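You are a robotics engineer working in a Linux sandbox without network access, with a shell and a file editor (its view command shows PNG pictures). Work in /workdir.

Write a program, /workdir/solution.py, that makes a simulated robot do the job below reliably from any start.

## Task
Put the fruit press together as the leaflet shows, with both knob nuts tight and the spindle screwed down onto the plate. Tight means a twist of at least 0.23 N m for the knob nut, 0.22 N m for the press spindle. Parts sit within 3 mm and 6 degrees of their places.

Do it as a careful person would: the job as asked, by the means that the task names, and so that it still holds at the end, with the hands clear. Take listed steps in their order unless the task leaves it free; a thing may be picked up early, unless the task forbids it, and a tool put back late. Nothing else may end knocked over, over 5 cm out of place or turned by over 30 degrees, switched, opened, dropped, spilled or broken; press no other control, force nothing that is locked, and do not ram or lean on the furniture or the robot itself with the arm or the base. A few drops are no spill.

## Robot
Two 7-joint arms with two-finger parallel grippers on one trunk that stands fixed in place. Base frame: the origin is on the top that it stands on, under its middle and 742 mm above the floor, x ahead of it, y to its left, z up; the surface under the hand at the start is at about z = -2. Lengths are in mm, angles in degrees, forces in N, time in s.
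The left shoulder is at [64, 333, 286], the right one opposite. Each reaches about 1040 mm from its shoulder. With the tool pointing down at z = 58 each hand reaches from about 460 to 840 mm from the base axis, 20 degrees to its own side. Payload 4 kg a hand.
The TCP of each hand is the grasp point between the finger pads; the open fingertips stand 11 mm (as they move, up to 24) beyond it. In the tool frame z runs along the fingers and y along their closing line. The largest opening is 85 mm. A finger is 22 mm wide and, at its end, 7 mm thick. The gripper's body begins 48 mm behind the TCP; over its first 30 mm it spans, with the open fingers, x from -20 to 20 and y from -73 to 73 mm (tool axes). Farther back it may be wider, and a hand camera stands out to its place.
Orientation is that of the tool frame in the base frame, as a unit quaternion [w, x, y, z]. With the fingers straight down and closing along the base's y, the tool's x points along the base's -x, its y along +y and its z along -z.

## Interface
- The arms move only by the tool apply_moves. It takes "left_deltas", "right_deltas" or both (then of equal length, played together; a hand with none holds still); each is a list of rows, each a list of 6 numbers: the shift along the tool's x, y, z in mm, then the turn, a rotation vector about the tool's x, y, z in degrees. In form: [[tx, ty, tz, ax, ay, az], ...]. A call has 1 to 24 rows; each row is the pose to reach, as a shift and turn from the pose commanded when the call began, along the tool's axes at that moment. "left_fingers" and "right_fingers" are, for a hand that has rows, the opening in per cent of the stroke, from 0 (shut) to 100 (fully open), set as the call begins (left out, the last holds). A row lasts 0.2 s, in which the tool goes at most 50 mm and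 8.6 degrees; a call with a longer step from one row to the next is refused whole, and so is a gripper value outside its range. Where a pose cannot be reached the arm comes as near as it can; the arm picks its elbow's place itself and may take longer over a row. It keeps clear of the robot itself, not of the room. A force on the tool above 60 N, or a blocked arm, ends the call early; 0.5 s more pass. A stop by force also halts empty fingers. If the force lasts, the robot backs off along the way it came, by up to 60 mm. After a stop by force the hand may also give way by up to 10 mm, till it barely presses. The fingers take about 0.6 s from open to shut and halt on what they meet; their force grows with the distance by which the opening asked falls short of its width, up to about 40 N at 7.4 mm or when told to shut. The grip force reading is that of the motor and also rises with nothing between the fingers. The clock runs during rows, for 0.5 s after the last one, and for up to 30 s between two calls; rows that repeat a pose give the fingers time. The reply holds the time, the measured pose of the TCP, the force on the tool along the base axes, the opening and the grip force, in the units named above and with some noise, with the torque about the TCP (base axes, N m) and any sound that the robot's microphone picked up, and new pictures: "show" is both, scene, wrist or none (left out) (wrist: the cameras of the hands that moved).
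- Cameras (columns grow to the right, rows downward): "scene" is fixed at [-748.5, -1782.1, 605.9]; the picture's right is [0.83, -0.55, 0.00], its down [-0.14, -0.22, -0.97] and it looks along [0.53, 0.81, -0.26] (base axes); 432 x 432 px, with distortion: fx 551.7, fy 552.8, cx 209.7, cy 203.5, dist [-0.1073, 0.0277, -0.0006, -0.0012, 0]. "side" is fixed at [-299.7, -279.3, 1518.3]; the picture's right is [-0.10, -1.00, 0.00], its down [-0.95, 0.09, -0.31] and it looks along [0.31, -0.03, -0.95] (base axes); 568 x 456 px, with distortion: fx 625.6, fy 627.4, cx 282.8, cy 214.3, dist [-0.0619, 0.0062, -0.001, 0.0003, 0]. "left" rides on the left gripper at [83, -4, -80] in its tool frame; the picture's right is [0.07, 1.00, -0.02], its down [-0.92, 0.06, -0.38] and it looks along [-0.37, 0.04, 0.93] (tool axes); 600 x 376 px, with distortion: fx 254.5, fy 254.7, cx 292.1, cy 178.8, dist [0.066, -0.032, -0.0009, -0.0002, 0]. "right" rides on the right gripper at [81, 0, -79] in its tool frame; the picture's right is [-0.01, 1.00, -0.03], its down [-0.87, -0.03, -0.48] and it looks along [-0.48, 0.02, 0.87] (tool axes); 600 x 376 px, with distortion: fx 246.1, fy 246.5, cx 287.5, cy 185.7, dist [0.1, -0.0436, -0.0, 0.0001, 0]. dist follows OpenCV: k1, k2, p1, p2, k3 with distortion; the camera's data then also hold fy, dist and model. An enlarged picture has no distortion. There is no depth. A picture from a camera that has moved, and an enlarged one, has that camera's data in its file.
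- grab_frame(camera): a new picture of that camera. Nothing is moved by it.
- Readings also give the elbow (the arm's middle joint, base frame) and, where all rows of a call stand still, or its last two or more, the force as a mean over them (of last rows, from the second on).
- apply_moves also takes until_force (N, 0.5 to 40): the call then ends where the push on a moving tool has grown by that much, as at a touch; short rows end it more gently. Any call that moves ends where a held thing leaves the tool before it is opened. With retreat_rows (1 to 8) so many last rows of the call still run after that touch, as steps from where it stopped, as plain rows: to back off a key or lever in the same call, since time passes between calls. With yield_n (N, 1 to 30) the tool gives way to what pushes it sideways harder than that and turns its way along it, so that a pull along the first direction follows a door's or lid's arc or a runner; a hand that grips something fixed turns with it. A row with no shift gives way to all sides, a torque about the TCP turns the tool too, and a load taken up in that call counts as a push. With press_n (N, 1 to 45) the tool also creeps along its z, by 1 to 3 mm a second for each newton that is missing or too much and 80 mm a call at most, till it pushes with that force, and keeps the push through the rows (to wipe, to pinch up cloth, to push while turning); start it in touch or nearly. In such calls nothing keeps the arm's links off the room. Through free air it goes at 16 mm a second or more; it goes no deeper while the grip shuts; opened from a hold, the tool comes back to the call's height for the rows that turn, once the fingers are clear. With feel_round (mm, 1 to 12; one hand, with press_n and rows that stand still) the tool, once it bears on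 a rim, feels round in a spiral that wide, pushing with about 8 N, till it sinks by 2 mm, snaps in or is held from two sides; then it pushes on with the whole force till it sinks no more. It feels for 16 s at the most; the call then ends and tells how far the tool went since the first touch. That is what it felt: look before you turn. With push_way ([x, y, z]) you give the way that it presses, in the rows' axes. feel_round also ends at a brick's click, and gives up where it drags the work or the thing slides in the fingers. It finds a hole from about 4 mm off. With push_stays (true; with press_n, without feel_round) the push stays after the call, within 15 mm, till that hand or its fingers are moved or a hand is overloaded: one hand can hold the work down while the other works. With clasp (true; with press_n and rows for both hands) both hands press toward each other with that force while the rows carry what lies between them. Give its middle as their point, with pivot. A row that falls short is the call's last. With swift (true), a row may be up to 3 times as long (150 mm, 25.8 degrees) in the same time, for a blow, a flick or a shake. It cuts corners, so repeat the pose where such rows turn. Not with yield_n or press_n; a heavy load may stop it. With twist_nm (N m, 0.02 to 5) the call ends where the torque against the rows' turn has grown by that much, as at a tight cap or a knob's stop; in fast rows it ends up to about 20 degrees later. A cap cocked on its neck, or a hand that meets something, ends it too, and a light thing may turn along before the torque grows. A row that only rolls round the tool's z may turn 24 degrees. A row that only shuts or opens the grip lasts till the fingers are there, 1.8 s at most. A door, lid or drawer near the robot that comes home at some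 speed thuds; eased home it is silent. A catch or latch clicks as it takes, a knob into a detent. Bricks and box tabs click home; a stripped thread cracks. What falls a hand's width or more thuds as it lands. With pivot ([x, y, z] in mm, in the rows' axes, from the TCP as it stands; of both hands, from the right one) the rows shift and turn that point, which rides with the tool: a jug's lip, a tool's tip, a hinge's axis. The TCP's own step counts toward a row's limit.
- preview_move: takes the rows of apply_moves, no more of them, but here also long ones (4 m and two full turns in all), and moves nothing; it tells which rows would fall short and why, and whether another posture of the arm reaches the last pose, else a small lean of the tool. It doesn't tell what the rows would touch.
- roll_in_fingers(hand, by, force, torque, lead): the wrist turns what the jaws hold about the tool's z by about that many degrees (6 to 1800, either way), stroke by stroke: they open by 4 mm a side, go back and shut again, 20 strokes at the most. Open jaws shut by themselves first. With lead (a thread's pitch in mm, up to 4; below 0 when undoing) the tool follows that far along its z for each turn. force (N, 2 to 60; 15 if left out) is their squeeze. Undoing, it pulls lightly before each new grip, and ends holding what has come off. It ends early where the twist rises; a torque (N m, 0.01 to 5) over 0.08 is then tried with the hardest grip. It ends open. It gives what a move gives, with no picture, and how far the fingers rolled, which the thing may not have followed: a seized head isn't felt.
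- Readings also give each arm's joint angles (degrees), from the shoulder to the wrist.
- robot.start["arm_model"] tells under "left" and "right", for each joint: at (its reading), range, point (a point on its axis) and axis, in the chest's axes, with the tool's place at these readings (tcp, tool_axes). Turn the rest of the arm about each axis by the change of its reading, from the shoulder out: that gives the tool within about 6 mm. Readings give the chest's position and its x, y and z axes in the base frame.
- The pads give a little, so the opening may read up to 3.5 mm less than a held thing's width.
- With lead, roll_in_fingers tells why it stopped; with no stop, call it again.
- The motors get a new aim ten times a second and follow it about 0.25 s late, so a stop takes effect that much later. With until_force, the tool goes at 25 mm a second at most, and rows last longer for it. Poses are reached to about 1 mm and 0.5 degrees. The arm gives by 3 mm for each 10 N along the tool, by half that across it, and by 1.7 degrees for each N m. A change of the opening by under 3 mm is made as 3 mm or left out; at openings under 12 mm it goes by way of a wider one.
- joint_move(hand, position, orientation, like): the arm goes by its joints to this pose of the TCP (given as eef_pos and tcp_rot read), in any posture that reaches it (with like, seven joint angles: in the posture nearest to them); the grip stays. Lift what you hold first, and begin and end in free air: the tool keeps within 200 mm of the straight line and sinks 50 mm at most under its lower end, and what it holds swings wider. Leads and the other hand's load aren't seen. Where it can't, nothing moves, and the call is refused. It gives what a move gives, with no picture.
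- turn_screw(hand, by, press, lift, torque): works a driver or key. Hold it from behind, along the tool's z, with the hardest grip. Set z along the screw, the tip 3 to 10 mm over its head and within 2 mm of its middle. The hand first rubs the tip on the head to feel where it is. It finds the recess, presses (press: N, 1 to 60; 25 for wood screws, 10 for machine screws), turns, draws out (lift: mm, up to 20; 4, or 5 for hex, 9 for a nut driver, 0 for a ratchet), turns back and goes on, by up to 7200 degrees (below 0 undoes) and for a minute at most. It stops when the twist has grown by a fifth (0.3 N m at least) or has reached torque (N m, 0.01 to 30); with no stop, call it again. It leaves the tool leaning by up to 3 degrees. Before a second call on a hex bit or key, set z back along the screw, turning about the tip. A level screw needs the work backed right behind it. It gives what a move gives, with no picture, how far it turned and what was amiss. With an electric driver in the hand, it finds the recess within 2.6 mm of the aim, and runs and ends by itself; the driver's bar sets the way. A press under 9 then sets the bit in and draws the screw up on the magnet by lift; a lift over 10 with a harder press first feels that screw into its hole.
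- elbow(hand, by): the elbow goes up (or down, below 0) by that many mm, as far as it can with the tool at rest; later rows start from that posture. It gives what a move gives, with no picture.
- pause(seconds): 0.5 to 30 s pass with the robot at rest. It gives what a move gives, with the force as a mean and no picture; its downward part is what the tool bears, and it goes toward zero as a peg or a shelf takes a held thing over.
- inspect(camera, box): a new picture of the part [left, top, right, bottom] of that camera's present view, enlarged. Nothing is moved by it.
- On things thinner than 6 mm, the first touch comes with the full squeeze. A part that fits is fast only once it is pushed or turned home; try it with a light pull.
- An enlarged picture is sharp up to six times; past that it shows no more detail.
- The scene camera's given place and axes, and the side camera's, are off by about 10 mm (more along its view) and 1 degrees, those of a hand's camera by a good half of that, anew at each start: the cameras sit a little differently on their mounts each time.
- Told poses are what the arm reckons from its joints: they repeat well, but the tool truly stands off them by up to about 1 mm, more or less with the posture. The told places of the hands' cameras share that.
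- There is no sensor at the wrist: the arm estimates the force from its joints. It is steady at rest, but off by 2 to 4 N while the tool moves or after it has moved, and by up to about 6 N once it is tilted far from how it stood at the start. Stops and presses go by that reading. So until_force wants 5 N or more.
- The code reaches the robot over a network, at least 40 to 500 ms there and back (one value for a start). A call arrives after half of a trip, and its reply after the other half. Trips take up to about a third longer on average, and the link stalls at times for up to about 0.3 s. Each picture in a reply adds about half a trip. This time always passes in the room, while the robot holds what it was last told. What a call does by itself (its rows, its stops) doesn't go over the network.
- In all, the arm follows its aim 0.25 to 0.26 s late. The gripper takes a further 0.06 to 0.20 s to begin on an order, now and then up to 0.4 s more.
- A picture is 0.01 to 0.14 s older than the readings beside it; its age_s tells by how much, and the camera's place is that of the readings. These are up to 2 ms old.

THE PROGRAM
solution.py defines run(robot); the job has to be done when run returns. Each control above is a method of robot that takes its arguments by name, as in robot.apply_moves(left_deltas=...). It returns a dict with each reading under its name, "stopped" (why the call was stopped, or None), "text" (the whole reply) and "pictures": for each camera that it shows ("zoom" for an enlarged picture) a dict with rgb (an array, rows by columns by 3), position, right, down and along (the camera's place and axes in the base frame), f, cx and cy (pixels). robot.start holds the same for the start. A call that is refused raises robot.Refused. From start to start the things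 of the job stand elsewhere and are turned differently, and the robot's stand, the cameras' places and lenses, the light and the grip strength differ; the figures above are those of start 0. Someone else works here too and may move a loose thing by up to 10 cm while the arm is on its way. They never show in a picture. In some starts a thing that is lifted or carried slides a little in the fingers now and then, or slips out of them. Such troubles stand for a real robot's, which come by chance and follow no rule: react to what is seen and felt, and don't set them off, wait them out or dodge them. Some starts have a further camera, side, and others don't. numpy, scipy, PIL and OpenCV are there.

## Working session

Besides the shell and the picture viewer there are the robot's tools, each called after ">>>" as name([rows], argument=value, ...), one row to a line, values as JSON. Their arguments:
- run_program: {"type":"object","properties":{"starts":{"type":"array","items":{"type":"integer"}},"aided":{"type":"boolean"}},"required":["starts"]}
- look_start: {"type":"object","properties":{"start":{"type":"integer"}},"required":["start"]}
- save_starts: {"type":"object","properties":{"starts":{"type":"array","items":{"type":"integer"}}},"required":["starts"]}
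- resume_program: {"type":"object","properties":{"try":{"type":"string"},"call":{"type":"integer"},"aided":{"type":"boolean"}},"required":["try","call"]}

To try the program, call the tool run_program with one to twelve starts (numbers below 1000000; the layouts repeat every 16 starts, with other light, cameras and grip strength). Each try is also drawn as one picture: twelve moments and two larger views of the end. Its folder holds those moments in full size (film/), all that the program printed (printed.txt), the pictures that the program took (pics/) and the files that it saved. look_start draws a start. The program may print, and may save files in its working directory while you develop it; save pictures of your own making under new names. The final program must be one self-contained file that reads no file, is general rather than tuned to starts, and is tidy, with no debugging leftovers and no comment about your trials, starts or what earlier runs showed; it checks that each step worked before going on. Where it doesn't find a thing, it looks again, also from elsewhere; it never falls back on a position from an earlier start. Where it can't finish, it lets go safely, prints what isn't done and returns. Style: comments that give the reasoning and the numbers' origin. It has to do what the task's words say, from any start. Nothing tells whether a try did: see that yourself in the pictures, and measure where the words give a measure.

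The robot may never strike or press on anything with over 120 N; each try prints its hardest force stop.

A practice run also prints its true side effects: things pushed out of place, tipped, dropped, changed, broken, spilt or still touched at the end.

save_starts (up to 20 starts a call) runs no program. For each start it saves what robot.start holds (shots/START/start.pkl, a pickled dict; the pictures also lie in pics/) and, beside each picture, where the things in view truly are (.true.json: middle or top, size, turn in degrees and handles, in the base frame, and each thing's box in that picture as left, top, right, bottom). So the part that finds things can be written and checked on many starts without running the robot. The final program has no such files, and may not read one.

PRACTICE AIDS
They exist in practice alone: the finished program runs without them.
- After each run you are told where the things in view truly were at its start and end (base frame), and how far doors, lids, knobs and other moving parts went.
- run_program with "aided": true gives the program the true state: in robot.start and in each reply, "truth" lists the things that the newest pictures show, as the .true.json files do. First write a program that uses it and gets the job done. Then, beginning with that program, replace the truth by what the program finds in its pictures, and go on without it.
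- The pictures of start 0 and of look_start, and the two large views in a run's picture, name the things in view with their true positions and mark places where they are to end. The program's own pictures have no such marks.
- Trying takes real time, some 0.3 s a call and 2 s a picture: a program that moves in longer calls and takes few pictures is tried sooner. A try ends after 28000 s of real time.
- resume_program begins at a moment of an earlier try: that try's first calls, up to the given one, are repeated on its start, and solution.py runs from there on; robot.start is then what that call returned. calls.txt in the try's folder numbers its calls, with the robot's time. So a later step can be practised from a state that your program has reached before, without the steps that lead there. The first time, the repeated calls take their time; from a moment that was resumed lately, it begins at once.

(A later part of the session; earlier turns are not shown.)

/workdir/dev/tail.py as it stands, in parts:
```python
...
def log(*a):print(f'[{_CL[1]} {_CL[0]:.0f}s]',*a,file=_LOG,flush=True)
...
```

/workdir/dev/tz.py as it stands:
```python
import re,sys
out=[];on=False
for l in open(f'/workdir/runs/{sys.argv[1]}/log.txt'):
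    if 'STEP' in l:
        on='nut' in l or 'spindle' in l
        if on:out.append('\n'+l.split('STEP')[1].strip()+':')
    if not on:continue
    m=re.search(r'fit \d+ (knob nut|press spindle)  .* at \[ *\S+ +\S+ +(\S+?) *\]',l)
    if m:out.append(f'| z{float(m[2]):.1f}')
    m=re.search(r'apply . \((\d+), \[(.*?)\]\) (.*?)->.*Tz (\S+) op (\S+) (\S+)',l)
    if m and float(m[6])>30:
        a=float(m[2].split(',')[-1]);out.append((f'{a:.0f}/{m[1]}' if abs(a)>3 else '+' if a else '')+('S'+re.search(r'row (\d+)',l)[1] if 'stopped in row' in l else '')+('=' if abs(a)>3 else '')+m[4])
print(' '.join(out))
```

>>> run_program(starts=[0,1,3,4,5,6,7,8], aided=true)

```text
start 0: the program ran to its end; ended at 1431 s after 672 calls; force stops 0; side effects: none; picture: runs/046_start0/film.png
truly, at the start (base frame, mm): stave ring middle [199.0, -766.0, 9.0], turned -91.0 degrees; stave middle [139.0, -482.0, 57.0], turned 49.0 degrees; stave middle [108.0, -518.0, 57.0], turned 49.0 degrees; stave middle [78.0, -553.0, 57.0], turned 49.0 degrees; stave middle [48.0, -588.0, 57.0], turned 49.0 degrees; stave middle [183.0, -520.0, 57.0], turned -128.0 degrees; stave middle [152.0, -555.0, 57.0], turned -131.0 degrees; stave middle [122.0, -591.0, 57.0], turned -131.0 degrees; stave middle [92.0, -626.0, 57.0], turned -131.0 degrees; iron hoop middle [304.0, -48.0, 8.0], turned -105.0 degrees; pressing plate middle [340.0, 133.0, 46.0], turned -63.0 degrees; cross beam middle [122.0, -67.0, 13.0], turned -95.0 degrees; knob nut middle [155.0, 217.0, 6.0], turned -84.0 degrees; knob nut middle [258.0, 179.0, 6.0], turned -114.0 degrees; press spindle middle [293.0, -550.0, 48.0], turned 132.0 degrees; leaflet middle [498.0, -239.0, 138.0], turned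 -90.0 degrees
truly, at the end (base frame, mm): stave ring middle [288.0, -289.0, 33.0], turned -93.0 degrees; stave middle [325.0, -290.0, 82.0], turned -93.0 degrees; stave middle [242.0, -320.0, 82.0], turned 132.0 degrees; stave middle [311.0, -324.0, 82.0], turned -138.0 degrees; stave middle [276.0, -337.0, 82.0], turned 177.0 degrees; stave middle [313.0, -256.0, 82.0], turned -48.0 degrees; stave middle [229.0, -286.0, 82.0], turned 87.0 degrees; stave middle [244.0, -251.0, 82.0], turned 42.0 degrees; stave middle [280.0, -238.0, 82.0], turned -3.0 degrees; iron hoop middle [275.0, -284.0, 112.0], turned -123.0 degrees; pressing plate middle [340.0, 133.0, 46.0], turned -63.0 degrees; cross beam middle [122.0, -67.0, 13.0], turned -95.0 degrees; knob nut middle [155.0, 217.0, 6.0], turned -84.0 degrees; knob nut middle [258.0, 179.0, 6.0], turned -114.0 degrees; press spindle middle [293.0, -550.0, 48.0], turned 132.0 degrees; leaflet middle [498.0, -239.0, 138.0], turned -90.0 degrees
Trouble with the hoop: the iron hoop had to be looked for
Trouble with the hoop: the hoop doesn't settle on the staves' shoulders
Trouble with the hoop: the hoop doesn't settle on the staves' shoulders
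Not done: the hoop, the plate, the beam, knob nut 1, knob nut 2, the spindle
END ring:0.9/0 stave8:4.3/5 hoop:6.7/6 plate:429.0/0 beam:311.4/0 nut2:464.6/0 spindle:294.6/0

start 1: the program ran to its end; ended at 1711 s after 911 calls; force stops 0; side effects: none; picture: runs/046_start1/film.png
truly, at the start (base frame, mm): stave ring middle [388.0, 478.0, 9.0], turned -101.0 degrees; stave middle [185.0, 157.0, 60.0], turned 84.0 degrees; stave middle [180.0, 108.0, 60.0], turned 84.0 degrees; stave middle [174.0, 58.0, 60.0], turned 84.0 degrees; stave middle [169.0, 8.0, 60.0], turned 84.0 degrees; stave middle [247.0, 151.0, 60.0], turned -93.0 degrees; stave middle [242.0, 101.0, 60.0], turned -96.0 degrees; stave middle [236.0, 51.0, 60.0], turned -96.0 degrees; stave middle [231.0, 2.0, 60.0], turned -96.0 degrees; iron hoop middle [260.0, -170.0, 9.0], turned -117.0 degrees; pressing plate middle [465.0, 614.0, 49.0], turned -110.0 degrees; cross beam middle [213.0, 472.0, 13.0], turned -93.0 degrees; knob nut middle [272.0, 742.0, 7.0], turned -132.0 degrees; knob nut middle [356.0, 618.0, 7.0], turned -106.0 degrees; press spindle middle [447.0, -36.0, 51.0], turned 121.0 degrees; spindle block middle [447.0, -35.0, 18.0], turned -115.0 degrees
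truly, at the end (base frame, mm): stave ring middle [405.0, 221.0, 35.0], turned -101.0 degrees; stave middle [340.0, 233.0, 87.0], turned 79.0 degrees; stave middle [349.0, 192.0, 87.0], turned 125.0 degrees; stave middle [425.0, 178.0, 87.0], turned -146.0 degrees; stave middle [384.0, 169.0, 87.0], turned 169.0 degrees; stave middle [449.0, 213.0, 87.0], turned -101.0 degrees; stave middle [440.0, 253.0, 87.0], turned -56.0 degrees; stave middle [363.0, 269.0, 87.0], turned 34.0 degrees; stave middle [404.0, 277.0, 87.0], turned -11.0 degrees; iron hoop middle [394.0, 222.0, 125.0], turned -66.0 degrees; pressing plate middle [394.0, 223.0, 98.0], turned -152.0 degrees; cross beam middle [394.0, 223.0, 181.0], turned -101.0 degrees; knob nut middle [413.0, 324.0, 198.0], turned 15.0 degrees; knob nut middle [375.0, 122.0, 198.0], turned 20.0 degrees; press spindle middle [394.0, 223.0, 197.0], turned 150.0 degrees; leaflet middle [697.0, 228.0, 133.0], turned -92.0 degrees
The press is put together and tight.
END ring:0.8/0 stave8:1.7/1 hoop:1.7/0 plate:0.8/0 beam:2.3/0 nut2:2.4/0 spindle:0.6/0

start 3: the program ran to its end; ended at 1812 s after 939 calls; force stops 0; side effects: none; picture: runs/046_start3/film.png
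truly, at the start (base frame, mm): stave ring middle [328.0, 536.0, 8.0], turned -80.0 degrees; stave middle [126.0, 158.0, 59.0], turned 90.0 degrees; stave middle [126.0, 109.0, 59.0], turned 90.0 degrees; stave middle [126.0, 60.0, 59.0], turned 90.0 degrees; stave middle [125.0, 12.0, 59.0], turned 90.0 degrees; stave middle [187.0, 158.0, 59.0], turned -91.0 degrees; stave middle [187.0, 109.0, 59.0], turned -90.0 degrees; stave middle [187.0, 60.0, 59.0], turned -90.0 degrees; stave middle [186.0, 11.0, 59.0], turned -90.0 degrees; iron hoop middle [198.0, -107.0, 8.0], turned -79.0 degrees; pressing plate middle [388.0, 660.0, 47.0], turned -96.0 degrees; cross beam middle [120.0, 592.0, 13.0], turned -99.0 degrees; knob nut middle [199.0, 781.0, 6.0], turned -71.0 degrees; knob nut middle [311.0, 777.0, 6.0], turned -99.0 degrees; press spindle middle [468.0, 46.0, 50.0], turned 52.0 degrees; spindle block middle [468.0, 46.0, 17.0], turned -77.0 degrees
truly, at the end (base frame, mm): stave ring middle [355.0, 281.0, 34.0], turned -93.0 degrees; stave middle [291.0, 284.0, 85.0], turned 87.0 degrees; stave middle [304.0, 245.0, 85.0], turned 132.0 degrees; stave middle [380.0, 241.0, 85.0], turned -138.0 degrees; stave middle [341.0, 227.0, 85.0], turned 179.0 degrees; stave middle [398.0, 278.0, 85.0], turned -94.0 degrees; stave middle [385.0, 318.0, 85.0], turned -48.0 degrees; stave middle [308.0, 322.0, 85.0], turned 42.0 degrees; stave middle [347.0, 335.0, 85.0], turned -3.0 degrees; iron hoop middle [344.0, 281.0, 122.0], turned -23.0 degrees; pressing plate middle [345.0, 282.0, 95.0], turned -158.0 degrees; cross beam middle [344.0, 282.0, 177.0], turned 88.0 degrees; knob nut middle [339.0, 181.0, 194.0], turned -30.0 degrees; knob nut middle [348.0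, 382.0, 194.0], turned -9.0 degrees; press spindle middle [469.0, 45.0, 50.0], turned 52.0 degrees; spindle block middle [468.0, 46.0, 17.0], turned -77.0 degrees
Trouble with the spindle: the press spindle doesn't go in
Trouble with the spindle: the press spindle doesn't go in
Trouble with the spindle: the press spindle doesn't go in
Not done: the spindle
END ring:1.0/0 stave8:2.0/1 hoop:1.4/1 plate:1.5/0 beam:2.2/0 nut2:2.6/0 spindle:303.7/0

start 4: the program ran to its end; ended at 1432 s after 782 calls; force stops 0; side effects: none; picture: runs/046_start4/film.png
truly, at the start (base frame, mm): stave ring middle [606.0, -631.0, 10.0], turned -62.0 degrees; stave middle [197.0, -514.0, 60.0], turned 131.0 degrees; stave middle [228.0, -550.0, 60.0], turned 131.0 degrees; stave middle [259.0, -586.0, 60.0], turned 131.0 degrees; stave middle [291.0, -622.0, 60.0], turned 131.0 degrees; stave middle [242.0, -475.0, 60.0], turned -49.0 degrees; stave middle [273.0, -511.0, 60.0], turned -49.0 degrees; stave middle [305.0, -547.0, 60.0], turned -49.0 degrees; stave middle [336.0, -584.0, 60.0], turned -49.0 degrees; iron hoop middle [247.0, -42.0, 10.0], turned -10.0 degrees; pressing plate middle [146.0, 89.0, 49.0], turned -25.0 degrees; cross beam middle [121.0, -203.0, 15.0], turned -50.0 degrees; knob nut middle [115.0, -4.0, 8.0], turned -67.0 degrees; knob nut middle [69.0, 43.0, 8.0], turned -64.0 degrees; press spindle middle [538.0, -379.0, 51.0], turned 144.0 degrees; leaflet middle [560.0, -97.0, 125.0], turned -44.0 degrees
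truly, at the end (base frame, mm): stave ring middle [335.0, -253.0, 35.0], turned -55.0 degrees; stave middle [378.0, -269.0, 85.0], turned -100.0 degrees; stave middle [317.0, -311.0, 85.0], turned 169.0 degrees; stave middle [283.0, -289.0, 85.0], turned 125.0 degrees; stave middle [356.0, -302.0, 85.0], turned -145.0 degrees; stave middle [335.0, -208.0, 85.0], turned -10.0 degrees; stave middle [369.0, -229.0, 85.0], turned -55.0 degrees; stave middle [274.0, -250.0, 85.0], turned 80.0 degrees; stave middle [297.0, -216.0, 85.0], turned 34.0 degrees; iron hoop middle [327.0, -259.0, 121.0], turned -32.0 degrees; pressing plate middle [328.0, -259.0, 95.0], turned -94.0 degrees; cross beam middle [328.0, -260.0, 175.0], turned -55.0 degrees; knob nut middle [383.0, -341.0, 191.0], turned 116.0 degrees; knob nut middle [271.0, -179.0, 200.0], turned 2.0 degrees; press spindle middle [538.0, -379.0, 51.0], turned 144.0 degrees; leaflet middle [560.0, -97.0, 125.0], turned -44.0 degrees
Trouble with knob nut 2: the right hand did not arrive (out of reach)
Trouble with knob nut 2: the knob nut slipped out of the fingers
Trouble with knob nut 2: no grip on the knob nut suits its place
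Not done: knob nut 2, the spindle
END ring:1.4/0 stave8:1.9/0 hoop:1.0/0 plate:1.3/0 beam:2.0/0 nut2:10.7/0 spindle:279.3/0

start 5: the program ran to its end; ended at 2059 s after 1100 calls; force stops 0; side effects: none; picture: runs/046_start5/film.png
truly, at the start (base frame, mm): stave ring middle [270.0, -593.0, 3.0], turned -67.0 degrees; stave middle [182.0, -312.0, 52.0], turned 97.0 degrees; stave middle [188.0, -359.0, 52.0], turned 100.0 degrees; stave middle [194.0, -407.0, 52.0], turned 97.0 degrees; stave middle [200.0, -455.0, 52.0], turned 97.0 degrees; stave middle [242.0, -304.0, 52.0], turned -83.0 degrees; stave middle [248.0, -352.0, 52.0], turned -83.0 degrees; stave middle [254.0, -400.0, 52.0], turned -83.0 degrees; stave middle [260.0, -447.0, 52.0], turned -83.0 degrees; iron hoop middle [329.0, 95.0, 2.0], turned -63.0 degrees; pressing plate middle [504.0, -349.0, 41.0], turned -81.0 degrees; cross beam middle [149.0, 52.0, 7.0], turned -65.0 degrees; knob nut middle [146.0, 295.0, 0.0], turned -95.0 degrees; knob nut middle [226.0, 196.0, 0.0], turned -85.0 degrees; press spindle middle [300.0, 255.0, 43.0], turned -97.0 degrees; leaflet middle [573.0, -3.0, 129.0], turned -72.0 degrees
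truly, at the end (base frame, mm): stave ring middle [382.0, -118.0, 28.0], turned -78.0 degrees; stave middle [320.0, -132.0, 78.0], turned 101.0 degrees; stave middle [383.0, -173.0, 78.0], turned -168.0 degrees; stave middle [423.0, -109.0, 78.0], turned -78.0 degrees; stave middle [417.0, -149.0, 78.0], turned -123.0 degrees; stave middle [360.0, -69.0, 78.0], turned 13.0 degrees; stave middle [400.0, -76.0, 78.0], turned -32.0 degrees; stave middle [343.0, -165.0, 78.0], turned 146.0 degrees; stave middle [327.0, -92.0, 78.0], turned 57.0 degrees; iron hoop middle [373.0, -121.0, 114.0], turned -87.0 degrees; pressing plate middle [372.0, -122.0, 88.0], turned -52.0 degrees; cross beam middle [373.0, -121.0, 168.0], turned -78.0 degrees; knob nut middle [352.0, -24.0, 185.0], turned 112.0 degrees; knob nut middle [392.0, -218.0, 185.0], turned -50.0 degrees; press spindle middle [129.0, 252.0, 1.0], turned -84.0 degrees; stave rack middle [221.0, -379.0, 2.0], turned -83.0 degrees
Trouble with the plate: the pressing plate slipped out of the fingers
Trouble with the spindle: the press spindle doesn't go in
Trouble with the spindle: the press spindle doesn't go in
Trouble with the spindle: the press spindle is nowhere to be seen
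Not done: the spindle
END ring:1.9/0 stave8:2.5/1 hoop:1.3/0 plate:0.4/0 beam:2.2/0 nut2:2.6/0 spindle:481.8/86

start 6: the program ran to its end; ended at 1544 s after 801 calls; force stops 0; side effects: none; picture: runs/046_start6/film.png
truly, at the start (base frame, mm): stave ring middle [257.0, 508.0, 1.0], turned -121.0 degrees; stave middle [154.0, 137.0, 50.0], turned 99.0 degrees; stave middle [161.0, 90.0, 50.0], turned 98.0 degrees; stave middle [168.0, 43.0, 50.0], turned 98.0 degrees; stave middle [175.0, -4.0, 50.0], turned 98.0 degrees; stave middle [213.0, 145.0, 50.0], turned -82.0 degrees; stave middle [219.0, 98.0, 50.0], turned -82.0 degrees; stave middle [226.0, 52.0, 50.0], turned -82.0 degrees; stave middle [233.0, 5.0, 50.0], turned -82.0 degrees; iron hoop middle [219.0, -133.0, 0.0], turned -80.0 degrees; pressing plate middle [452.0, 149.0, 39.0], turned -103.0 degrees; cross beam middle [66.0, 529.0, 5.0], turned -72.0 degrees; knob nut middle [154.0, 655.0, -1.0], turned -85.0 degrees; knob nut middle [195.0, 814.0, -1.0], turned -88.0 degrees; press spindle middle [364.0, 757.0, 41.0], turned 106.0 degrees; stave rack middle [194.0, 71.0, 0.0], turned -82.0 degrees
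truly, at the end (base frame, mm): stave ring middle [329.0, 329.0, 26.0], turned -87.0 degrees; stave middle [267.0, 325.0, 75.0], turned 93.0 degrees; stave middle [284.0, 289.0, 75.0], turned 138.0 degrees; stave middle [357.0, 293.0, 75.0], turned -132.0 degrees; stave middle [322.0, 276.0, 75.0], turned -177.0 degrees; stave middle [354.0, 368.0, 75.0], turned -42.0 degrees; stave middle [371.0, 331.0, 75.0], turned -87.0 degrees; stave middle [279.0, 363.0, 75.0], turned 49.0 degrees; stave middle [316.0, 380.0, 75.0], turned 4.0 degrees; iron hoop middle [318.0, 329.0, 111.0], turned -16.0 degrees; pressing plate middle [320.0, 329.0, 85.0], turned -79.0 degrees; cross beam middle [320.0, 328.0, 164.0], turned 94.0 degrees; knob nut middle [325.0, 232.0, 180.0], turned 21.0 degrees; knob nut middle [313.0, 426.0, 180.0], turned 48.0 degrees; press spindle middle [320.0, 328.0, 180.0], turned -103.0 degrees; leaflet middle [635.0, 308.0, 118.0], turned -86.0 degrees
The press is put together and tight.
END ring:1.3/0 stave8:2.2/1 hoop:1.5/1 plate:0.8/0 beam:2.3/0 nut2:1.9/0 spindle:1.6/0

start 7: the program ran to its end; ended at 314 s after 126 calls; force stops 0; side effects: none; picture: runs/046_start7/film.png
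truly, at the start (base frame, mm): stave ring middle [352.0, 54.0, 9.0], turned -104.0 degrees; stave middle [177.0, -310.0, 58.0], turned 141.0 degrees; stave middle [214.0, -340.0, 58.0], turned 141.0 degrees; stave middle [251.0, -370.0, 58.0], turned 141.0 degrees; stave middle [287.0, -400.0, 58.0], turned 141.0 degrees; stave middle [214.0, -264.0, 58.0], turned -39.0 degrees; stave middle [251.0, -294.0, 58.0], turned -39.0 degrees; stave middle [288.0, -324.0, 58.0], turned -39.0 degrees; stave middle [325.0, -353.0, 58.0], turned -39.0 degrees; iron hoop middle [323.0, -559.0, 9.0], turned -64.0 degrees; pressing plate middle [318.0, 266.0, 47.0], turned -96.0 degrees; cross beam middle [126.0, -34.0, 13.0], turned -69.0 degrees; knob nut middle [136.0, 201.0, 7.0], turned -50.0 degrees; knob nut middle [188.0, 212.0, 7.0], turned -121.0 degrees; press spindle middle [441.0, -430.0, 49.0], turned -33.0 degrees; leaflet middle [633.0, -95.0, 136.0], turned -79.0 degrees
truly, at the end (base frame, mm): stave ring middle [395.0, -155.0, 34.0], turned -79.0 degrees; stave middle [177.0, -310.0, 58.0], turned 141.0 degrees; stave middle [436.0, -147.0, 83.0], turned -80.0 degrees; stave middle [251.0, -370.0, 58.0], turned 141.0 degrees; stave middle [287.0, -400.0, 58.0], turned 141.0 degrees; stave middle [214.0, -264.0, 58.0], turned -39.0 degrees; stave middle [251.0, -294.0, 58.0], turned -39.0 degrees; stave middle [288.0, -324.0, 58.0], turned -39.0 degrees; stave middle [325.0, -353.0, 58.0], turned -39.0 degrees; iron hoop middle [323.0, -559.0, 9.0], turned -64.0 degrees; pressing plate middle [318.0, 266.0, 47.0], turned -96.0 degrees; cross beam middle [126.0, -34.0, 13.0], turned -69.0 degrees; knob nut middle [136.0, 201.0, 7.0], turned -50.0 degrees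; knob nut middle [188.0, 212.0, 7.0], turned -121.0 degrees; press spindle middle [441.0, -430.0, 49.0], turned -33.0 degrees; spindle block middle [441.0, -430.0, 18.0], turned -113.0 degrees
Trouble with stave 2: the stave had to be looked for
Trouble with stave 2: the stave had to be looked for
Trouble with stave 2: the stave had to be looked for
Not done: stave 2, stave 3, stave 4, stave 5, stave 6, stave 7, stave 8, the hoop, the plate, the beam, knob nut 1, knob nut 2, the spindle
END ring:1.4/0 stave8:212.0/0 hoop:420.5/0 plate:431.1/0 beam:326.4/0 nut2:393.3/0 spindle:311.1/0

start 8: the program ran to its end; ended at 622 s after 339 calls; force stops 0; side effects: none; picture: runs/046_start8/film.png
truly, at the start (base frame, mm): stave ring middle [322.0, 58.0, 3.0], turned -86.0 degrees; stave middle [230.0, -349.0, 51.0], turned 84.0 degrees; stave middle [225.0, -395.0, 51.0], turned 84.0 degrees; stave middle [221.0, -441.0, 51.0], turned 80.0 degrees; stave middle [216.0, -487.0, 51.0], turned 84.0 degrees; stave middle [288.0, -355.0, 51.0], turned -96.0 degrees; stave middle [283.0, -401.0, 51.0], turned -96.0 degrees; stave middle [278.0, -447.0, 51.0], turned -96.0 degrees; stave middle [274.0, -493.0, 51.0], turned -96.0 degrees; iron hoop middle [414.0, -638.0, 3.0], turned -47.0 degrees; pressing plate middle [336.0, 247.0, 40.0], turned -30.0 degrees; cross beam middle [108.0, 28.0, 7.0], turned -80.0 degrees; knob nut middle [214.0, 224.0, 1.0], turned -53.0 degrees; knob nut middle [301.0, 355.0, 1.0], turned -95.0 degrees; press spindle middle [409.0, -445.0, 42.0], turned 148.0 degrees; leaflet middle [613.0, -226.0, 126.0], turned -97.0 degrees
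truly, at the end (base frame, mm): stave ring middle [365.0, -159.0, 27.0], turned -82.0 degrees; stave middle [348.0, -110.0, 76.0], turned 7.0 degrees; stave middle [405.0, -153.0, 76.0], turned -82.0 degrees; stave middle [222.0, -434.0, 53.0], turned 84.0 degrees; stave middle [216.0, -473.0, 61.0], turned 83.0 degrees; stave middle [287.0, -355.0, 51.0], turned -96.0 degrees; stave middle [283.0, -401.0, 51.0], turned -96.0 degrees; stave middle [278.0, -447.0, 51.0], turned -96.0 degrees; stave middle [274.0, -493.0, 51.0], turned -96.0 degrees; iron hoop middle [414.0, -638.0, 3.0], turned -47.0 degrees; pressing plate middle [336.0, 247.0, 40.0], turned -30.0 degrees; cross beam middle [108.0, 28.0, 7.0], turned -80.0 degrees; knob nut middle [214.0, 224.0, 1.0], turned -53.0 degrees; knob nut middle [301.0, 355.0, 1.0], turned -95.0 degrees; press spindle middle [409.0, -445.0, 42.0], turned 148.0 degrees; stave rack middle [252.0, -421.0, 3.0], turned -96.0 degrees
Trouble with stave 3: the stave doesn't go in
Trouble with stave 3: the stave doesn't go in
Trouble with stave 3: the stave doesn't go in
Trouble with clearing the hands: the stave doesn't go in
Not done: stave 3, stave 4, stave 5, stave 6, stave 7, stave 8, the hoop, the plate, the beam, knob nut 1, knob nut 2, the spindle
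END ring:1.3/0 stave8:297.9/20 hoop:494.1/0 plate:409.2/0 beam:346.1/0 nut2:457.0/0 spindle:320.6/0
```

```bash
cd /workdir; for s in 1 4 6; do grep " end \(cross\|knob\|press\|stave ring\)" runs/046_start$s/log.txt | cut -d']' -f2- | tr '\n' ';'; echo; done; for s in 1 3 5 6; do python3 dev/tz.py 046_start$s | sed 's/\(:\).*\(|[^|]*|[^|]*\)$/\1 \2/' | cut -c1-420; done; grep -h "P studs" runs/046*/log.txt | awk '{print $(NF-2),$(NF-1),$NF}' | xargs printf "%.2f %.2f %.3f; "
```

```text
 end stave ring [ 0.7  -0.19  0.37] 0; end pressing plate [ 0.49 -0.26  0.54] 0; end cross beam [ 0.49 -0.26  2.26] 0; end knob nut [ 0.44 -0.21  2.3 ] 0; end knob nut [ 0.55 -0.31  2.3 ] 0; end press spindle [ 0.49 -0.26  0.31] 0;
 end stave ring [-0.12  1.32 -0.41] 0; end pressing plate [ 1.2   0.36 -0.45] 0; end cross beam [ 0.63 -0.47  1.88] 0; end knob nut [-0.09 -0.21  1.68] 0; end knob nut [-0.3   0.42 10.68] 0; end press spindle [ 105.92 -217.66 -139.27] 0;
 end stave ring [-0.72 -0.83  0.74] 0; end pressing plate [ 0.71 -0.27  0.05] 0; end cross beam [ 0.65 -1.27  1.83] 0; end knob nut [-0.26  0.19  1.72] 0; end knob nut [-0.31 -0.62  1.72] 0; end press spindle [ 0.65 -1.27  0.77] 0;

knob nut 1: | z189.3 -0.39 199/9S2=-0.55 +0.4 +0.72 0.12 +0.79 0.56 0.44 0.14 +1.04 0.38 0.54 0.28 0.2 +0.65 0.56 0.28 0.36 +0.51 0.26 +0.66 0.59 0.29 0.59 0.3 +0.8 0.46 0.35 0.46 0.06 +0.51 0.47 +0.85 0.59 0.43 -0.04 +0.63 0.04 +0.83 0.62 0.46 -0.05 +0.73 0.5 0.32 -0.13 +0.52 0.5 0.49 0.3 +0.47 +0.61 0.22 +0.79 0.11 +0.49 +0.66 0.5 -0.04 +0.35 | z189.0 -0.18 146/7S1=-0.81 +0.22 +0.41 +0.44 +0.41 +0.31 +0.17 +0.2 +0.
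knob nut 2: | z189.8 0.07 180/8S8=-0.57 +0.08 +0.49 +0.12 +0.34 +0.36 +0.35 +0.17 +0.23 +0.04 +-0.03 +0.03 +0.38 +0.3 +0.52 0.46 +0.37 +0.61 0.31 +0.7 0.53 0.42 0.39 +0.64 0.38 +0.75 0.54 0.3 0.39 +0.65 0.34 | z189.5 0.11 177/8S1=-0.34 +0.66 0.19 +0.86 0.36 0.42 0.46 +0.77 0.41 0.21 +1.12 0.67 0.74 0.2 0.12 0.48 
the spindle: | z155.2 0.01 180/9=-0.01 | z151.6 0.04 120/24S21=-0.25 +-0.01 +0.39 +0.48 +0.46 +0.45 +0.44 +0.47 +0.48 +0.49 +0.5 +0.53 +0.54 +0.56 +0.58 0.55 +0.55 +0.57 0.57 0.56 0.54 +0.57 0.55 +0.6 0.6 0.6 0.57 0.55 0.54

knob nut 1: | z185.6 0.14 180/8=-0.02 | z185.0 -0.07 180/9S2=-0.33 +0.44 +0.32 +0.61 0.05 +1.0 0.5 0.98 0.48 0.52 1.04 
knob nut 2: | z185.3 0.16 180/8=-0.01 | z184.8 0.16 120/24S3=-0.21 +0.23 +0.39 +0.29 +0.8 0.14 +0.57 +-0.22 +-0.21 +0.41 +0.58 +0.67 0.81 0.18 +1.03 0.33 0.7 -0.12 +0.0 +1.15 0.89 0.09 0.1 +0.08 +1.36 1.01 0.12 -0.15 +0.57 +1.2 0.39 1.15 -0.07 0.83 0.26 
the spindle: | z3.2 | z3.0 0.14 0.1 0.02 0.01 +0.16 0.11 0.22 0.11 0.05 +0.01 0.01 0.13 0.1 0.03 0.0 0.0 0.03 0.01 0.12 0.15 +0.18 +0.19 0.19 +0.18 +0.12 +0.16 0.14 0.12 0.03 +0.05 +0.08 +0.05 +0.14 0.16 +0.11 +0.12 +0.15 +0.11 0.08 +0.07 +0.04 0.08 +0.22 +0.17 +0.08 +0.11 +0.18 0.09 0.1 +0.12 +0.17 +0.17 +0.1 +0.08 +0.06 0.07 0.05

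knob nut 1: | z176.3 -0.05 180/8=0.0 | z175.8 0.08 120/24S12=0.11 +0.52 0.12 +0.18 +0.21 +0.32 +0.19 +0.15 +-0.11 +-0.11 +0.11 +-0.03 +-0.29 +-0.23 +-0.02 +0.32 +0.46 +0.02 +0.71 0.16 +0.73 -0.12 +0.34 +0.81 0.63 0.48 0.53 0.3 0.38 
knob nut 2: | z176.2 0.31 88/4S2=-0.14 +0.67 0.01 +0.34 +0.5 +0.46 +0.2 +0.32 +0.48 +0.31 +0.36 +0.23 +0.38 +-0.05 +0.26 +-0.08 +0.13 +-0.39 +-0.11 +-0.31 +0.19 +0.55 0.3 | z175.7 0.21 117/24S2=-0.14 +0.62 0.42 +1.0 0.7 0.61 0.6 0.54 0.55 
the spindle: | z-7.3 | z-7.3

knob nut 1: | z172.7 -0.03 180/9=-0.17 | z172.5 -0.08 180/8S8=-0.5 +0.59 -0.04 +0.47 +0.39 +0.29 +0.4 +0.63 0.27 +0.51 +0.67 0.37 +0.78 0.51 0.39 0.32 +0.6 0.45 0.55 0.44 +0.77 0.67 0.52 0.5 0.54 0.43 
knob nut 2: | z173.0 -0.1 180/8=0.0 | z172.7 0.06 180/8S8=-0.6 +0.3 +0.63 0.08 +0.33 +0.7 0.31 +0.63 0.57 0.52 0.52 0.43 0.4 +0.61 0.61 0.49 0.44 0.23 +0.55 0.29 +0.74 0.29 +0.86 0.53 0.4 0.51 0.4 0.4 +0.79 0.55 0.46 0.35 0.36 +0.71 0.53 0.43 0.37 +0.93 0.67 0.47 0.51 0.44 0.47 
the spindle: | z135.3 0.23 119/24S4=-0.07 +0.1 +0.27 +0.42 +0.42 +0.38 +0.4 +0.44 +0.44 +0.5 +0.45 +0.48 +0.54 +0.52 +0.59 +0.51 +0.52 +0.59 +0.54 +0.59 +0.62 | z135.3 0.12 119/24S2=-0.05 +0.29 +0.32 +0.4 +0.38 +0.39 +0.7 +0.84 0.83 0.83 0.81 0.81 0.79
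0.42 -1.36 0.925; -0.07 -3.52 0.997; 0.26 -2.62 0.977; -0.01 -0.19 0.953; -0.08 -7.32 0.962; -0.23 -10.10 0.947; -0.04 -2.51 0.948; 0.63 -8.17 0.922; 
```

```bash
cd /workdir && cat > dev/l.sh <<'E'
#!/bin/bash
# l.sh run pattern before after [nth]: compact log excerpt
L=/workdir/runs/$1/log.txt; a=$(grep -n "$2" $L | sed -n "${5:-1}p" | cut -d: -f1); sed -n "$((a-$3)),$((a+$4))p" $L | sed -E "s/'push_way': \[[^]]*\]//; s/ +/ /g; s/(left|right)_fingers/f/; s/\.0([],])/\1/g; s/-0([],])/0\1/g; s/, /,/g; s/ [0-9]+s\]/]/; s/apply //; s/ q3.* q7 [-0-9.]+//; s/'//g" | cut -c1-170
E
chmod +x dev/l.sh; dev/l.sh 046_start3 "STEP the spindle" -12 42
```

```text
dev/l.sh: line 3: a--12: arithmetic syntax error in expression (error token is "12")
```

```bash
cd /workdir && sed -i 's/\$((a-\$3))/$((a-($3)))/' dev/l.sh; dev/l.sh 046_start3 "STEP the spindle" -15 38; grep "fit.*spindle HELD" runs/046_start5/log.txt | cut -c1-200 | sed -E 's/ +/ /g' | head -5
```

```text
[698] fit 173 press spindle HELD 0.90 108 x [-0.07 0.05 -0.24 0. 0. -0.01] at [343.44 282.06 215.34] yaw 77.5 lean 0.1 TRUE-fit [0.5,0,0.7] tilt 0
[699] l (5,[0.1,0.1,20.8,0,0,0]) -> [343.9,282.3,290.1] F [-0.4,0.9,-1.5] Tz 0.04 op 23.2 93.6 
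[700] fit 174 press spindle HELD 0.97 108 x [-0.08 -0.08 0.03 0. 0. -0. ] at [343.97 282.04 194.57] yaw 77.5 lean 0.1 TRUE-fit [0.1,0,-0.5] tilt 0
[701] l (6,[0,-0.3,0,0,0,-0.1]) -> [343.7,282.3,290] F [-0.2,-0.1,-2.4] Tz 0.05 op 23.2 93.4 
[702] l (19,[0,0,0,0,0,0]) {press_n: 8,} -> [344.2,282.7,281.8] F [0.5,0.9,4.9] Tz 0.07 op 23.2 94.2 
[703] l (4,[-0.4,-0.8,-8.3,0,-0.3,-0.2]) -> [342.3,282.2,286.3] F [-0.2,1.3,-3.1] Tz 0.09 op 23.2 93.6 
[704] l (2,[0.4,1,-3.8,-0.1,0.3,0.2]) -> [344,282.7,291] F [-1,0.5,-3.3] Tz 0.07 op 23.2 94.0 
[705] l (2,[0.1,0.2,0,0,0,0.1]) -> [344,282.7,290.8] F [-1,0.6,-3.4] Tz 0.09 op 23.2 93.6 
[706] fit 175 press spindle HELD 0.91 108 x [ 0.07 -0.03 0.09 0. 0. 0. ] at [344.12 282.51 195.36] yaw 77.9 lean 0.1 TRUE-fit [-0.1,-0.4,-0.3] tilt 0
[707] l (6,[-0.4,-0.3,0.6,0,0,0.2]) -> [343,281.9,289.7] F [-1.1,0.5,-1.6] Tz 0.04 op 23.2 93.5 
[708] l (6,[0.3,0.2,-0.2,0,0,-0.2]) -> [343.7,282.3,289.9] F [-0.5,0.6,-1] Tz 0.13 op 23.2 93.7 
[709] l (19,[0,0,0,0,0,0]) {press_n: 8,} -> [344.1,282.6,281.9] F [1.9,1.8,4] Tz 0.17 op 23.2 93.7 
[710] l (3,[-0.3,-0.5,-7.8,0.1,-0.1,-0.2]) -> [342.7,282.4,286.7] F [-0.5,1.2,-2.8] Tz 0.07 op 23.2 93.9 
[711] l (2,[0.2,0.8,-3,0,-0.2,0.3]) -> [344.1,282.8,289.9] F [-1.2,0.6,-2.5] Tz 0.05 op 23.2 93.7 
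[712] l (2,[0,0,-0.3,0,0,0]) -> [344.1,282.7,289.9] F [-1.2,0.7,-2.4] Tz 0.05 op 23.2 94.0 
[713] fit 176 press spindle HELD 0.96 108 x [ 0.03 -0.04 0.21 0. 0. 0.01] at [344.45 281.69 194.68] yaw 77.5 lean 0.4 TRUE-fit [-0.3,0,0.4] tilt 0
[714] l (6,[2.4,-0.7,0.1,0,0,-0.1]) -> [343.8,284.8,290.4] F [-1.3,0.7,-1.6] Tz 0.15 op 23.2 93.9 
[715] l (6,[1,-0.1,0.5,0,0,-0.1]) -> [343.9,285.7,289.9] F [-0.8,0.9,-2.4] Tz 0.12 op 23.2 93.8 
[716] l (6,[0.4,0.1,0.1,0,0,0.2]) -> [343.7,286.1,289.8] F [-0.3,0.2,-2.2] Tz 0.13 op 23.2 94.0 
[717] l (6,[0.2,0.3,0,0,0,0.2]) -> [344.9,286.3,290] F [0,0.7,-2.8] Tz 0.16 op 23.2 93.6 
[718] l (6,[-0.1,-0.5,0.2,0,0,-0.1]) -> [343.6,286.3,289.5] F [0,1.4,-2.2] Tz 0.16 op 23.2 93.0 
[719] l (19,[0,0,0,0,0,0]) {press_n: 8,} -> [344.3,285.1,283.2] F [-1.1,-1.4,5] Tz 0.18 op 23.2 93.8 
[720] l (3,[1,-1,-5.9,0.3,0.4,-0.3]) -> [343,287.5,286.3] F [1,-0.3,-2] Tz 0.13 op 23.2 93.9 
[721] l (2,[-1,0.8,-2.8,0.2,0.1,0.2]) -> [344.4,286.6,288.4] F [1,1.5,-3.8] Tz 0.09 op 23.2 93.6 
[867 1670s] fit 199 press spindle HELD 0.85 108 x [-0.18 0.08 -0.55 0. 0. 0.04] at [300.27 255.18 75.4 ] yaw 82.8 lean 0.1 TRUE-fit [-0.3, -0.1, -0.6] tilt 0
[871 1678s] fit 200 press spindle HELD 0.92 108 x [-0.09 -0.21 0.19 0. 0. 0.06] at [ 371.99 -121.79 206.59] yaw 91.4 lean 0.2 TRUE-fit [-0.1, 0.8, 0.2] tilt 0
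[873 1680s] fit 201 press spindle HELD 0.95 108 x [ 0.14 -0.21 -0.43 0. 0. 0.04] at [ 371.9 -121.85 185.16] yaw 91.4 lean 0.2 TRUE-fit [-0.0, 0.8, 0.6] tilt 0
[878 1689s] fit 202 press spindle HELD 0.95 108 x [-0.04 0.26 -0.13 0. 0. -0.45] at [ 372.17 -121.62 185.23] yaw 90.9 lean 0.4 TRUE-fit [-0.2, 0.9, -0.4] tilt 0
[884 1700s] fit 203 press spindle HELD 0.94 108 x [-0.01 0.08 -0.06 0. 0. -0.02] at [ 371.93 -121.65 185.67] yaw 91.3 lean 0.3 TRUE-fit [-0.1, 0.6, 0.1] tilt 0
```

```bash
cd /workdir && dev/l.sh 046_start5 "Trouble with the spindle" -1 22 2; echo; dev/l.sh 046_start5 "Trouble with the plate" 4 0; echo;  dev/l.sh 046_start4 "Trouble with knob nut 2" 7 4
```

```text
[999] r (7,[0.2,0.3,-30,0,0,0]) -> [301.1,251.9,155.5] F [0.7,0.2,-1] Tz -0.09 op 22.4 39.4 
[1000] r (5,[0.7,1.2,-105.9,0,0,0]) -> [301.3,252.1,261.1] F [0.5,0.2,0.4] Tz 0.09 op 22.4 39.7 
[1001] joint r -> [301.4,254.7,261.1] F [1.2,0.3,-0.2] Tz 0.04 op 22.4 39.7 
[1002] r (9,[0.3,-0.3,101.8,0,0,0]) -> [301.3,254.1,158.8] F [0.7,-0.4,0.2] Tz 0.08 op 22.4 40.0 
[1003] fit 227 press spindle HELD 0.28 102 x [ 0.06 0.23 -2.88 0. 0. -0.26] at [299.68 254.84 57.75] yaw 82.3 lean 0.2 TRUE-fit [-0.7,-15.7,5.1] tilt 29
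[1004] fit 228 press spindle HELD 0.30 102 x [-0.02 -0.61 -1.11 0. 0. -0.35] at [300.5 254.66 54.52] yaw 82.2 lean 0.2 (27 guesses) TRUE-fit [-1.5,-15.5,8.3] tilt 29
[1005] r (5,[0.1,-0.1,21,0,0,0]) -> [301.1,254.7,138] F [-0.4,-0.9,-0.3] Tz 0.17 op 22.4 39.9 
[1006] fit 229 press spindle HELD 0.20 102 x [ 0.06 -0.05 -2.43 0. 0. -0.18] at [299.76 255.41 37.4 ] yaw 82.4 lean 0.2 TRUE-fit [0.3,-15.3,4.4] tilt 29
[1007] fit 230 press spindle HELD 0.34 102 x [ 1.18 -0.23 -0.29 0. 0. -0.51] at [300.51 260.48 39.54] yaw 82.1 lean 0.2 (27 guesses) TRUE-fit [-0.5,-20.4,2.3] tilt 29
[1008] r (6,[-0.3,0.5,0,0,0,-0.1]) -> [301.8,254.1,138] F [0.7,0.7,-0.2] Tz 0.1 op 22.4 39.3 
[1009] r (16,[0.1,-0.1,47,0,0,0]) {until_force: 12} -> [302.1,259.1,107.8] F [-0.5,-0.2,-0.9] Tz -0.1 op 22.8 40.2 stopped in row 15 (right hand): the force on the tool c
[1010] r (7,[-4.3,0.4,-30.3,0.2,-0.6,0.2]) -> [302.1,254.3,138.5] F [0.2,-0.1,-0.5] Tz -0.19 op 22.8 39.9 
[1011] fit 231 press spindle HELD 0.06 104 x [-0. -0.75 0.38 0. 0. -0.54] at [301.7 254.58 40.7 ] yaw 82.4 lean 0.2 TRUE-fit [-1.6,-24.6,9.1] tilt 49
[1012] fit 232 press spindle HELD 0.36 104 x [ 0.89 -1.94 -2.23 0. 0. 0.09] at [303.41 259.3 33.09] yaw 83.0 lean 0.2 (27 guesses) TRUE-fit [-3.3,-29.3,17.7] tilt 49
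[1013] r (6,[0.1,-0.4,0.3,0,0,0.1]) -> [301.4,254.2,138.4] F [0.5,0.3,0.4] Tz 0.06 op 22.8 39.8 
[1014] r (16,[0.1,-0.1,47.4,0,0,0]) {until_force: 12} -> [302.2,254.2,96.6] F [-0.8,-3.6,8] Tz 0.2 op 22.8 39.5 
[1015] fit 233 press spindle HELD 0.11 104 x [ 0.01 -0.91 0.02 0. 0. -0.09] at [301.95 254.19 -1.56] yaw 82.8 lean 0.2 TRUE-fit [-1.8,-25.3,11.4] tilt 53
[1016] fit 234 press spindle HELD 0.37 104 x [ 0.64 -2.74 -0.68 0. 0. -0.02] at [303.83 254.61 -12.25] yaw 82.9 lean 0.2 (27 guesses) TRUE-fit [-3.7,-25.7,22.1] tilt 53
[1017] r (4,[0,0,0,0,0,0]) {f: 43.6} -> [302.2,254.2,96.5] F [0.3,-1.1,0.1] Tz 0.2 op 37.6 0.1 
[1018] r (7,[-0.2,0.2,-70,0,0,0]) -> [301.9,254.4,161.7] F [0.9,-0.9,0.3] Tz 0.03 op 37.6 0.0 
[1018] TAKE press spindle [300.39 254.9 -2.15] right cost 5.5 grip [ 0. 0. 94.36] yaw 180 tilt 0
[1019] r (2,[-0.1,0.1,-26.4,0,0,0]) -> [302,254.6,188] F [-0.5,0.7,1.2] Tz -0.07 op 37.6 0.1 

[491] fit 147 pressing plate 0.85 132 x [-0.47 0.1 -0.5 0. 0. 0. ] at [ 504.2 -349.17 -8.43] yaw 0.0 lean 0.0 TRUE-fit [-0.2,0.2,-0.1] tilt 0
[492] r (9,[-0.5,0.1,38.5,0,0,0]) {until_force: 12} -> [503.8,-349.2,92.3] F [-0.2,-0.5,1.2] Tz 0.13 op 38.8 0.1 
[493] r (4,[0,0,0,0,0,0]) {f: 0.0} -> [504,-349.2,92.6] F [0.3,-0.1,1.1] Tz 0.09 op 24.8 39.6 
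[494] r (7,[0,0,-55,0,0,0]) -> [503.8,-349.4,129.5] F [-0.2,-0.5,0] Tz -0.15 op 0.0 32.2 stopped in row 5 (right hand): the held thing left the tool; the commanded pose i
[494] P Trouble with the plate: the pressing plate slipped out of the fingers

[770] r (6,[2.3,0.2,2.3,0,0,-0.1]) -> [268.1,-172.1,230.9] F [-1.6,-11.1,18.2] Tz -0.2 op 30.0 36.0 
[771] r (6,[2.4,0.2,2.3,-0.1,0,-0.1]) -> [268,-171.6,230] F [-1.4,-11.2,26.6] Tz -0.27 op 30.0 35.7 
[772] r (13,[0,0,0,0,0,0]) {press_n: 8,} -> [268,-171.7,230.1] F [-0.2,-9.3,7.7] Tz -0.27 op 30.0 36.2 
[773] r (5,[10.8,1.1,10.1,0.1,1.2,-0.1]) -> [266.6,-168.6,222.4] F [-1.9,-13.1,27.2] Tz -0.17 op 30.0 36.2 
[774] r (3,[3.9,1.1,5.3,-0.1,0.7,0]) -> [265.6,-166.7,216.4] F [-8,-11.2,28.3] Tz -0.03 op 30.0 36.5 
[775] r (3,[-8.6,-0.9,-7.4,0,0.1,-0.1]) -> [265.7,-167,216.7] F [-10.5,-2.1,0.9] Tz -0.01 op 30.0 35.9 
[776] r (3,[-9.2,0.4,-6.1,0.1,-0.5,0.1]) -> [265.8,-167.2,217.3] F [-12.1,8,-26.8] Tz -0.08 op 30.0 35.8 
[776] P Trouble with knob nut 2: the right hand did not arrive (out of reach)
[777] r (6,[-14,0.1,-26.5,0,0,0]) -> [270.3,-170.1,253.9] F [-0.7,-0.7,0.5] Tz -0.22 op 0.0 26.3 stopped in row 5 (right hand): the held thing left the tool; the commande
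[777] P Trouble with knob nut 2: the knob nut slipped out of the fingers
[778] r (4,[0,0,0,0,0,0]) {f: 23.5} -> [270.3,-170,254.1] F [-0.7,-0.6,0.3] Tz -0.22 op 19.9 0.1 
[779] r (7,[-33.9,0.7,-61.3,0,0,0]) -> [270,-170.6,324.1] F [-0.8,-1.3,-1.2] Tz -0.21 op 19.9 0.0 
```

```bash
cd /workdir && dev/l.sh 046_start5 "Trouble with the spindle" -5 17 1; echo;  dev/l.sh 046_start4 "STEP knob nut 2" -1 1; dev/l.sh 046_start4 "Trouble with knob nut 2" 34 -8 | grep -v "^....  r (6"
```

```text
[935] fit 210 press spindle HELD 0.41 108 x [ 0.37 1.79 0.68 0. 0. -0.36] at [298.21 255.35 61.48] yaw 82.3 lean 0.1 (27 guesses) TRUE-fit [1.9,-2.3,-0.7] tilt 3
[936] r (5,[0.1,-0.1,21,0,0,0]) -> [299.8,254.1,136.1] F [1.3,0.2,-0.1] Tz 0.05 op 22.8 40.0 
[937] fit 211 press spindle HELD 0.35 108 x [ 0.02 1.62 0.13 0. 0. -0.48] at [298.24 254.98 40.03] yaw 82.2 lean 0.1 TRUE-fit [1.8,-1.9,0.8] tilt 3
[938] fit 212 press spindle HELD 0.43 108 x [-0.31 1.28 3.03 0. 0. -0.55] at [298.53 254.61 37.93] yaw 82.1 lean 0.1 (27 guesses) TRUE-fit [1.5,-1.6,2.9] tilt 3
[939] r (6,[0.4,1.3,-1.3,0,0,-0.5]) -> [301.2,254.4,136.9] F [-0.3,-0.2,0.5] Tz 0.0 op 22.4 39.3 
[940] r (6,[0.1,0.4,-0.8,0,0,-0.1]) -> [302.2,254.6,137.7] F [-0.6,0.4,-0.1] Tz 0.11 op 22.4 40.1 
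[941] r (16,[0.1,-0.1,46.7,0,0,0]) {until_force: 12} -> [302,255.8,132.8] F [0.6,0.4,0.9] Tz -0.01 op 22.4 40.1 stopped in row 7 (right hand): the force on the tool chang
[942] r (2,[-1.3,0,-5.2,-0.1,-0.1,-0.2]) -> [302.3,252.6,137.6] F [0.6,-0.3,-0.3] Tz -0.17 op 22.4 39.7 
[943] fit 213 press spindle HELD 0.24 102 x [ 0.08 1.39 -2.67 0. 0. -0.7 ] at [299.52 253.22 36.76] yaw 81.9 lean 0.0 TRUE-fit [2.5,-2.2,0] tilt 5
[944] fit 214 press spindle HELD 0.35 102 x [-0.54 -1.38 -1.23 0. 0. 0.21] at [302.19 252.27 33.2 ] yaw 82.8 lean 0.0 (27 guesses) TRUE-fit [-0.2,-1.3,3.6] tilt 5
[945] r (6,[1.3,-0.5,-0.3,0,0,-0.1]) -> [301.3,254.5,137.8] F [1.5,1.1,-0.9] Tz -0.05 op 22.4 39.8 
[946] r (6,[0,0.3,-0.2,0,0,0.3]) -> [301.3,254.6,138.1] F [0.1,-0.8,0] Tz 0.0 op 22.4 39.7 
[947] r (6,[-0.1,0.3,0.1,0,0,0]) -> [302.2,254.1,137.7] F [0.6,-0.4,-0.2] Tz 0.09 op 22.4 39.5 

[745] TAKE knob nut [70. 44. -0.19] right cost 8.2 grip [ 6.82 5.72 29.03] yaw 40 tilt -30
[745] CHECKPOINT knobnut2 745
[745] STEP knob nut 2
[745] TAKE knob nut [70. 44. -0.19] right cost 8.2 grip [ 6.82 5.72 29.03] yaw 40 tilt -30
[746] joint r -> [76.5,49.5,193.6] F [0.2,-1.2,0.8] Tz -0.23 op 45.1 0.0 
[747] r (8,[47.5,0,82.2,0,0,0]) {f: 53.5} -> [76.5,49.2,98.5] F [-1.3,-1.1,1.2] Tz -0.16 op 45.1 0.0 
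[748] fit 158 knob nut 0.94 54 x [-1.19 -0.21 0.03 0. 0. 0. ] at [68.81 43.79 -0.16] yaw 0.0 lean 0.0 TRUE-fit [0.2,-0.8,-0.4] tilt 0
[749] r (8,[15.1,-0.6,28.2,0,0,0]) {until_force: 12} -> [75.9,49.7,66.8] F [-2.3,-2.2,2.1] Tz -0.11 op 45.1 0.1 
[750] fit 159 knob nut 0.95 54 x [ 0.09 -0.26 -0.01 0. 0. 0. ] at [68.9 43.53 -0.17] yaw 0.0 lean 0.0 TRUE-fit [0.1,-0.5,-0.4] tilt 0
[751] r (9,[18.9,0.3,33,0,0,0]) {until_force: 12} -> [75.3,48.9,28.9] F [-1.2,-0.8,2.4] Tz -0.09 op 45.1 0.1 
[752] r (4,[0,0,0,0,0,0]) {f: 0.0} -> [75.4,49,29.1] F [-1.1,-0.7,2.6] Tz -0.1 op 31.6 35.6 
[753] r (7,[-27.5,0,-47.6,0,0,0]) -> [75.8,49.1,84.1] F [-1.1,-1.8,-0.4] Tz -0.51 op 31.2 36.0 
[754] fit 160 knob nut HELD 0.92 54 x [-0. 0.16 -0.22 0. -0.08 -0. ] at [69.21 43.77 54.61] yaw -0.0 lean 0.1 TRUE-fit [-0.2,-0.8,-0.2] tilt 0
[755] r (7,[-87.7,0,-151.9,0,0,0]) -> [75.7,49.1,259.9] F [-0.9,-1.2,1] Tz -0.27 op 31.2 35.5 
[756] joint r -> [268,-171.8,259.2] F [-1.9,0.6,0.2] Tz -0.25 op 31.2 35.5 
[757] r (2,[6.3,0,11,0,0,0]) -> [268.2,-171.3,246.7] F [-1.3,0,1.1] Tz 0.01 op 31.2 35.2 
[758] fit 161 knob nut HELD 0.92 54 x [-0.01 -0.32 0.65 0. -0.09 0. ] at [ 271.92 -178.9 217.86] yaw 74.7 lean 0.2 TRUE-fit [0.1,-0.1,-0.4] tilt 0
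[759] r (5,[10.8,-0.3,18.8,0,-0.1,0]) -> [267.6,-171.6,225.1] F [-0.6,-1.1,1.9] Tz -0.02 op 31.2 35.6 
[760] fit 162 knob nut HELD 0.92 54 x [-0. 0.2 -0.21 0. 0.01 -0. ] at [ 271.14 -179.29 196.06] yaw 74.7 lean 0.2 TRUE-fit [-0.1,-0.7,-0.6] tilt 0
[761] r (13,[0,0,0,0,0,0]) {press_n: 8,} -> [267.7,-171.4,221.2] F [-2.1,-1.8,9.1] Tz 0.04 op 31.2 35.6 
[762] r (2,[-2,0,-3.2,0,-0.1,0]) -> [267.8,-171.5,221.2] F [-2.6,1.1,-1.7] Tz 0.06 op 31.2 36.5 
[763] r (2,[-1.8,0,-3.3,0.1,-0.2,0.2]) -> [268.1,-171.7,221.7] F [-0.8,1,-14.9] Tz -0.03 op 30.0 36.1 
[764] r (2,[-0.1,0.2,-0.2,0,0,0]) -> [268.1,-171.7,221.7] F [-1,1.2,-15.5] Tz -0.03 op 30.0 36.2 
[765] r (2,[-1.4,0,-3.2,-0.4,-0.1,-0.1]) -> [268,-171.8,221.8] F [0,4.2,-24.5] Tz -0.02 op 30.0 35.6 
[766] fit 163 knob nut HELD 0.92 54 x [ 0.01 0.17 -1.38 -0.02 0.12 -0. ] at [ 271.24 -179.63 191.38] yaw 74.9 lean 0.3 TRUE-fit [-0.3,0.6,0] tilt 0
[767] r (6,[-1.5,0.3,-3,0.1,0,0.2]) -> [268.2,-172.4,231] F [-1.6,-2,-9.2] Tz -0.18 op 30.0 35.9 
[768] r (6,[2.3,0.1,2.3,0.1,0,0.1]) -> [268.2,-172.3,231] F [-2.9,-5.9,0.9] Tz -0.18 op 30.0 35.2 
[769] r (6,[2.4,0.2,2.3,0,0,0]) -> [268.1,-172.2,230.9] F [-2.2,-8.5,9.6] Tz -0.19 op 30.0 35.8 
```

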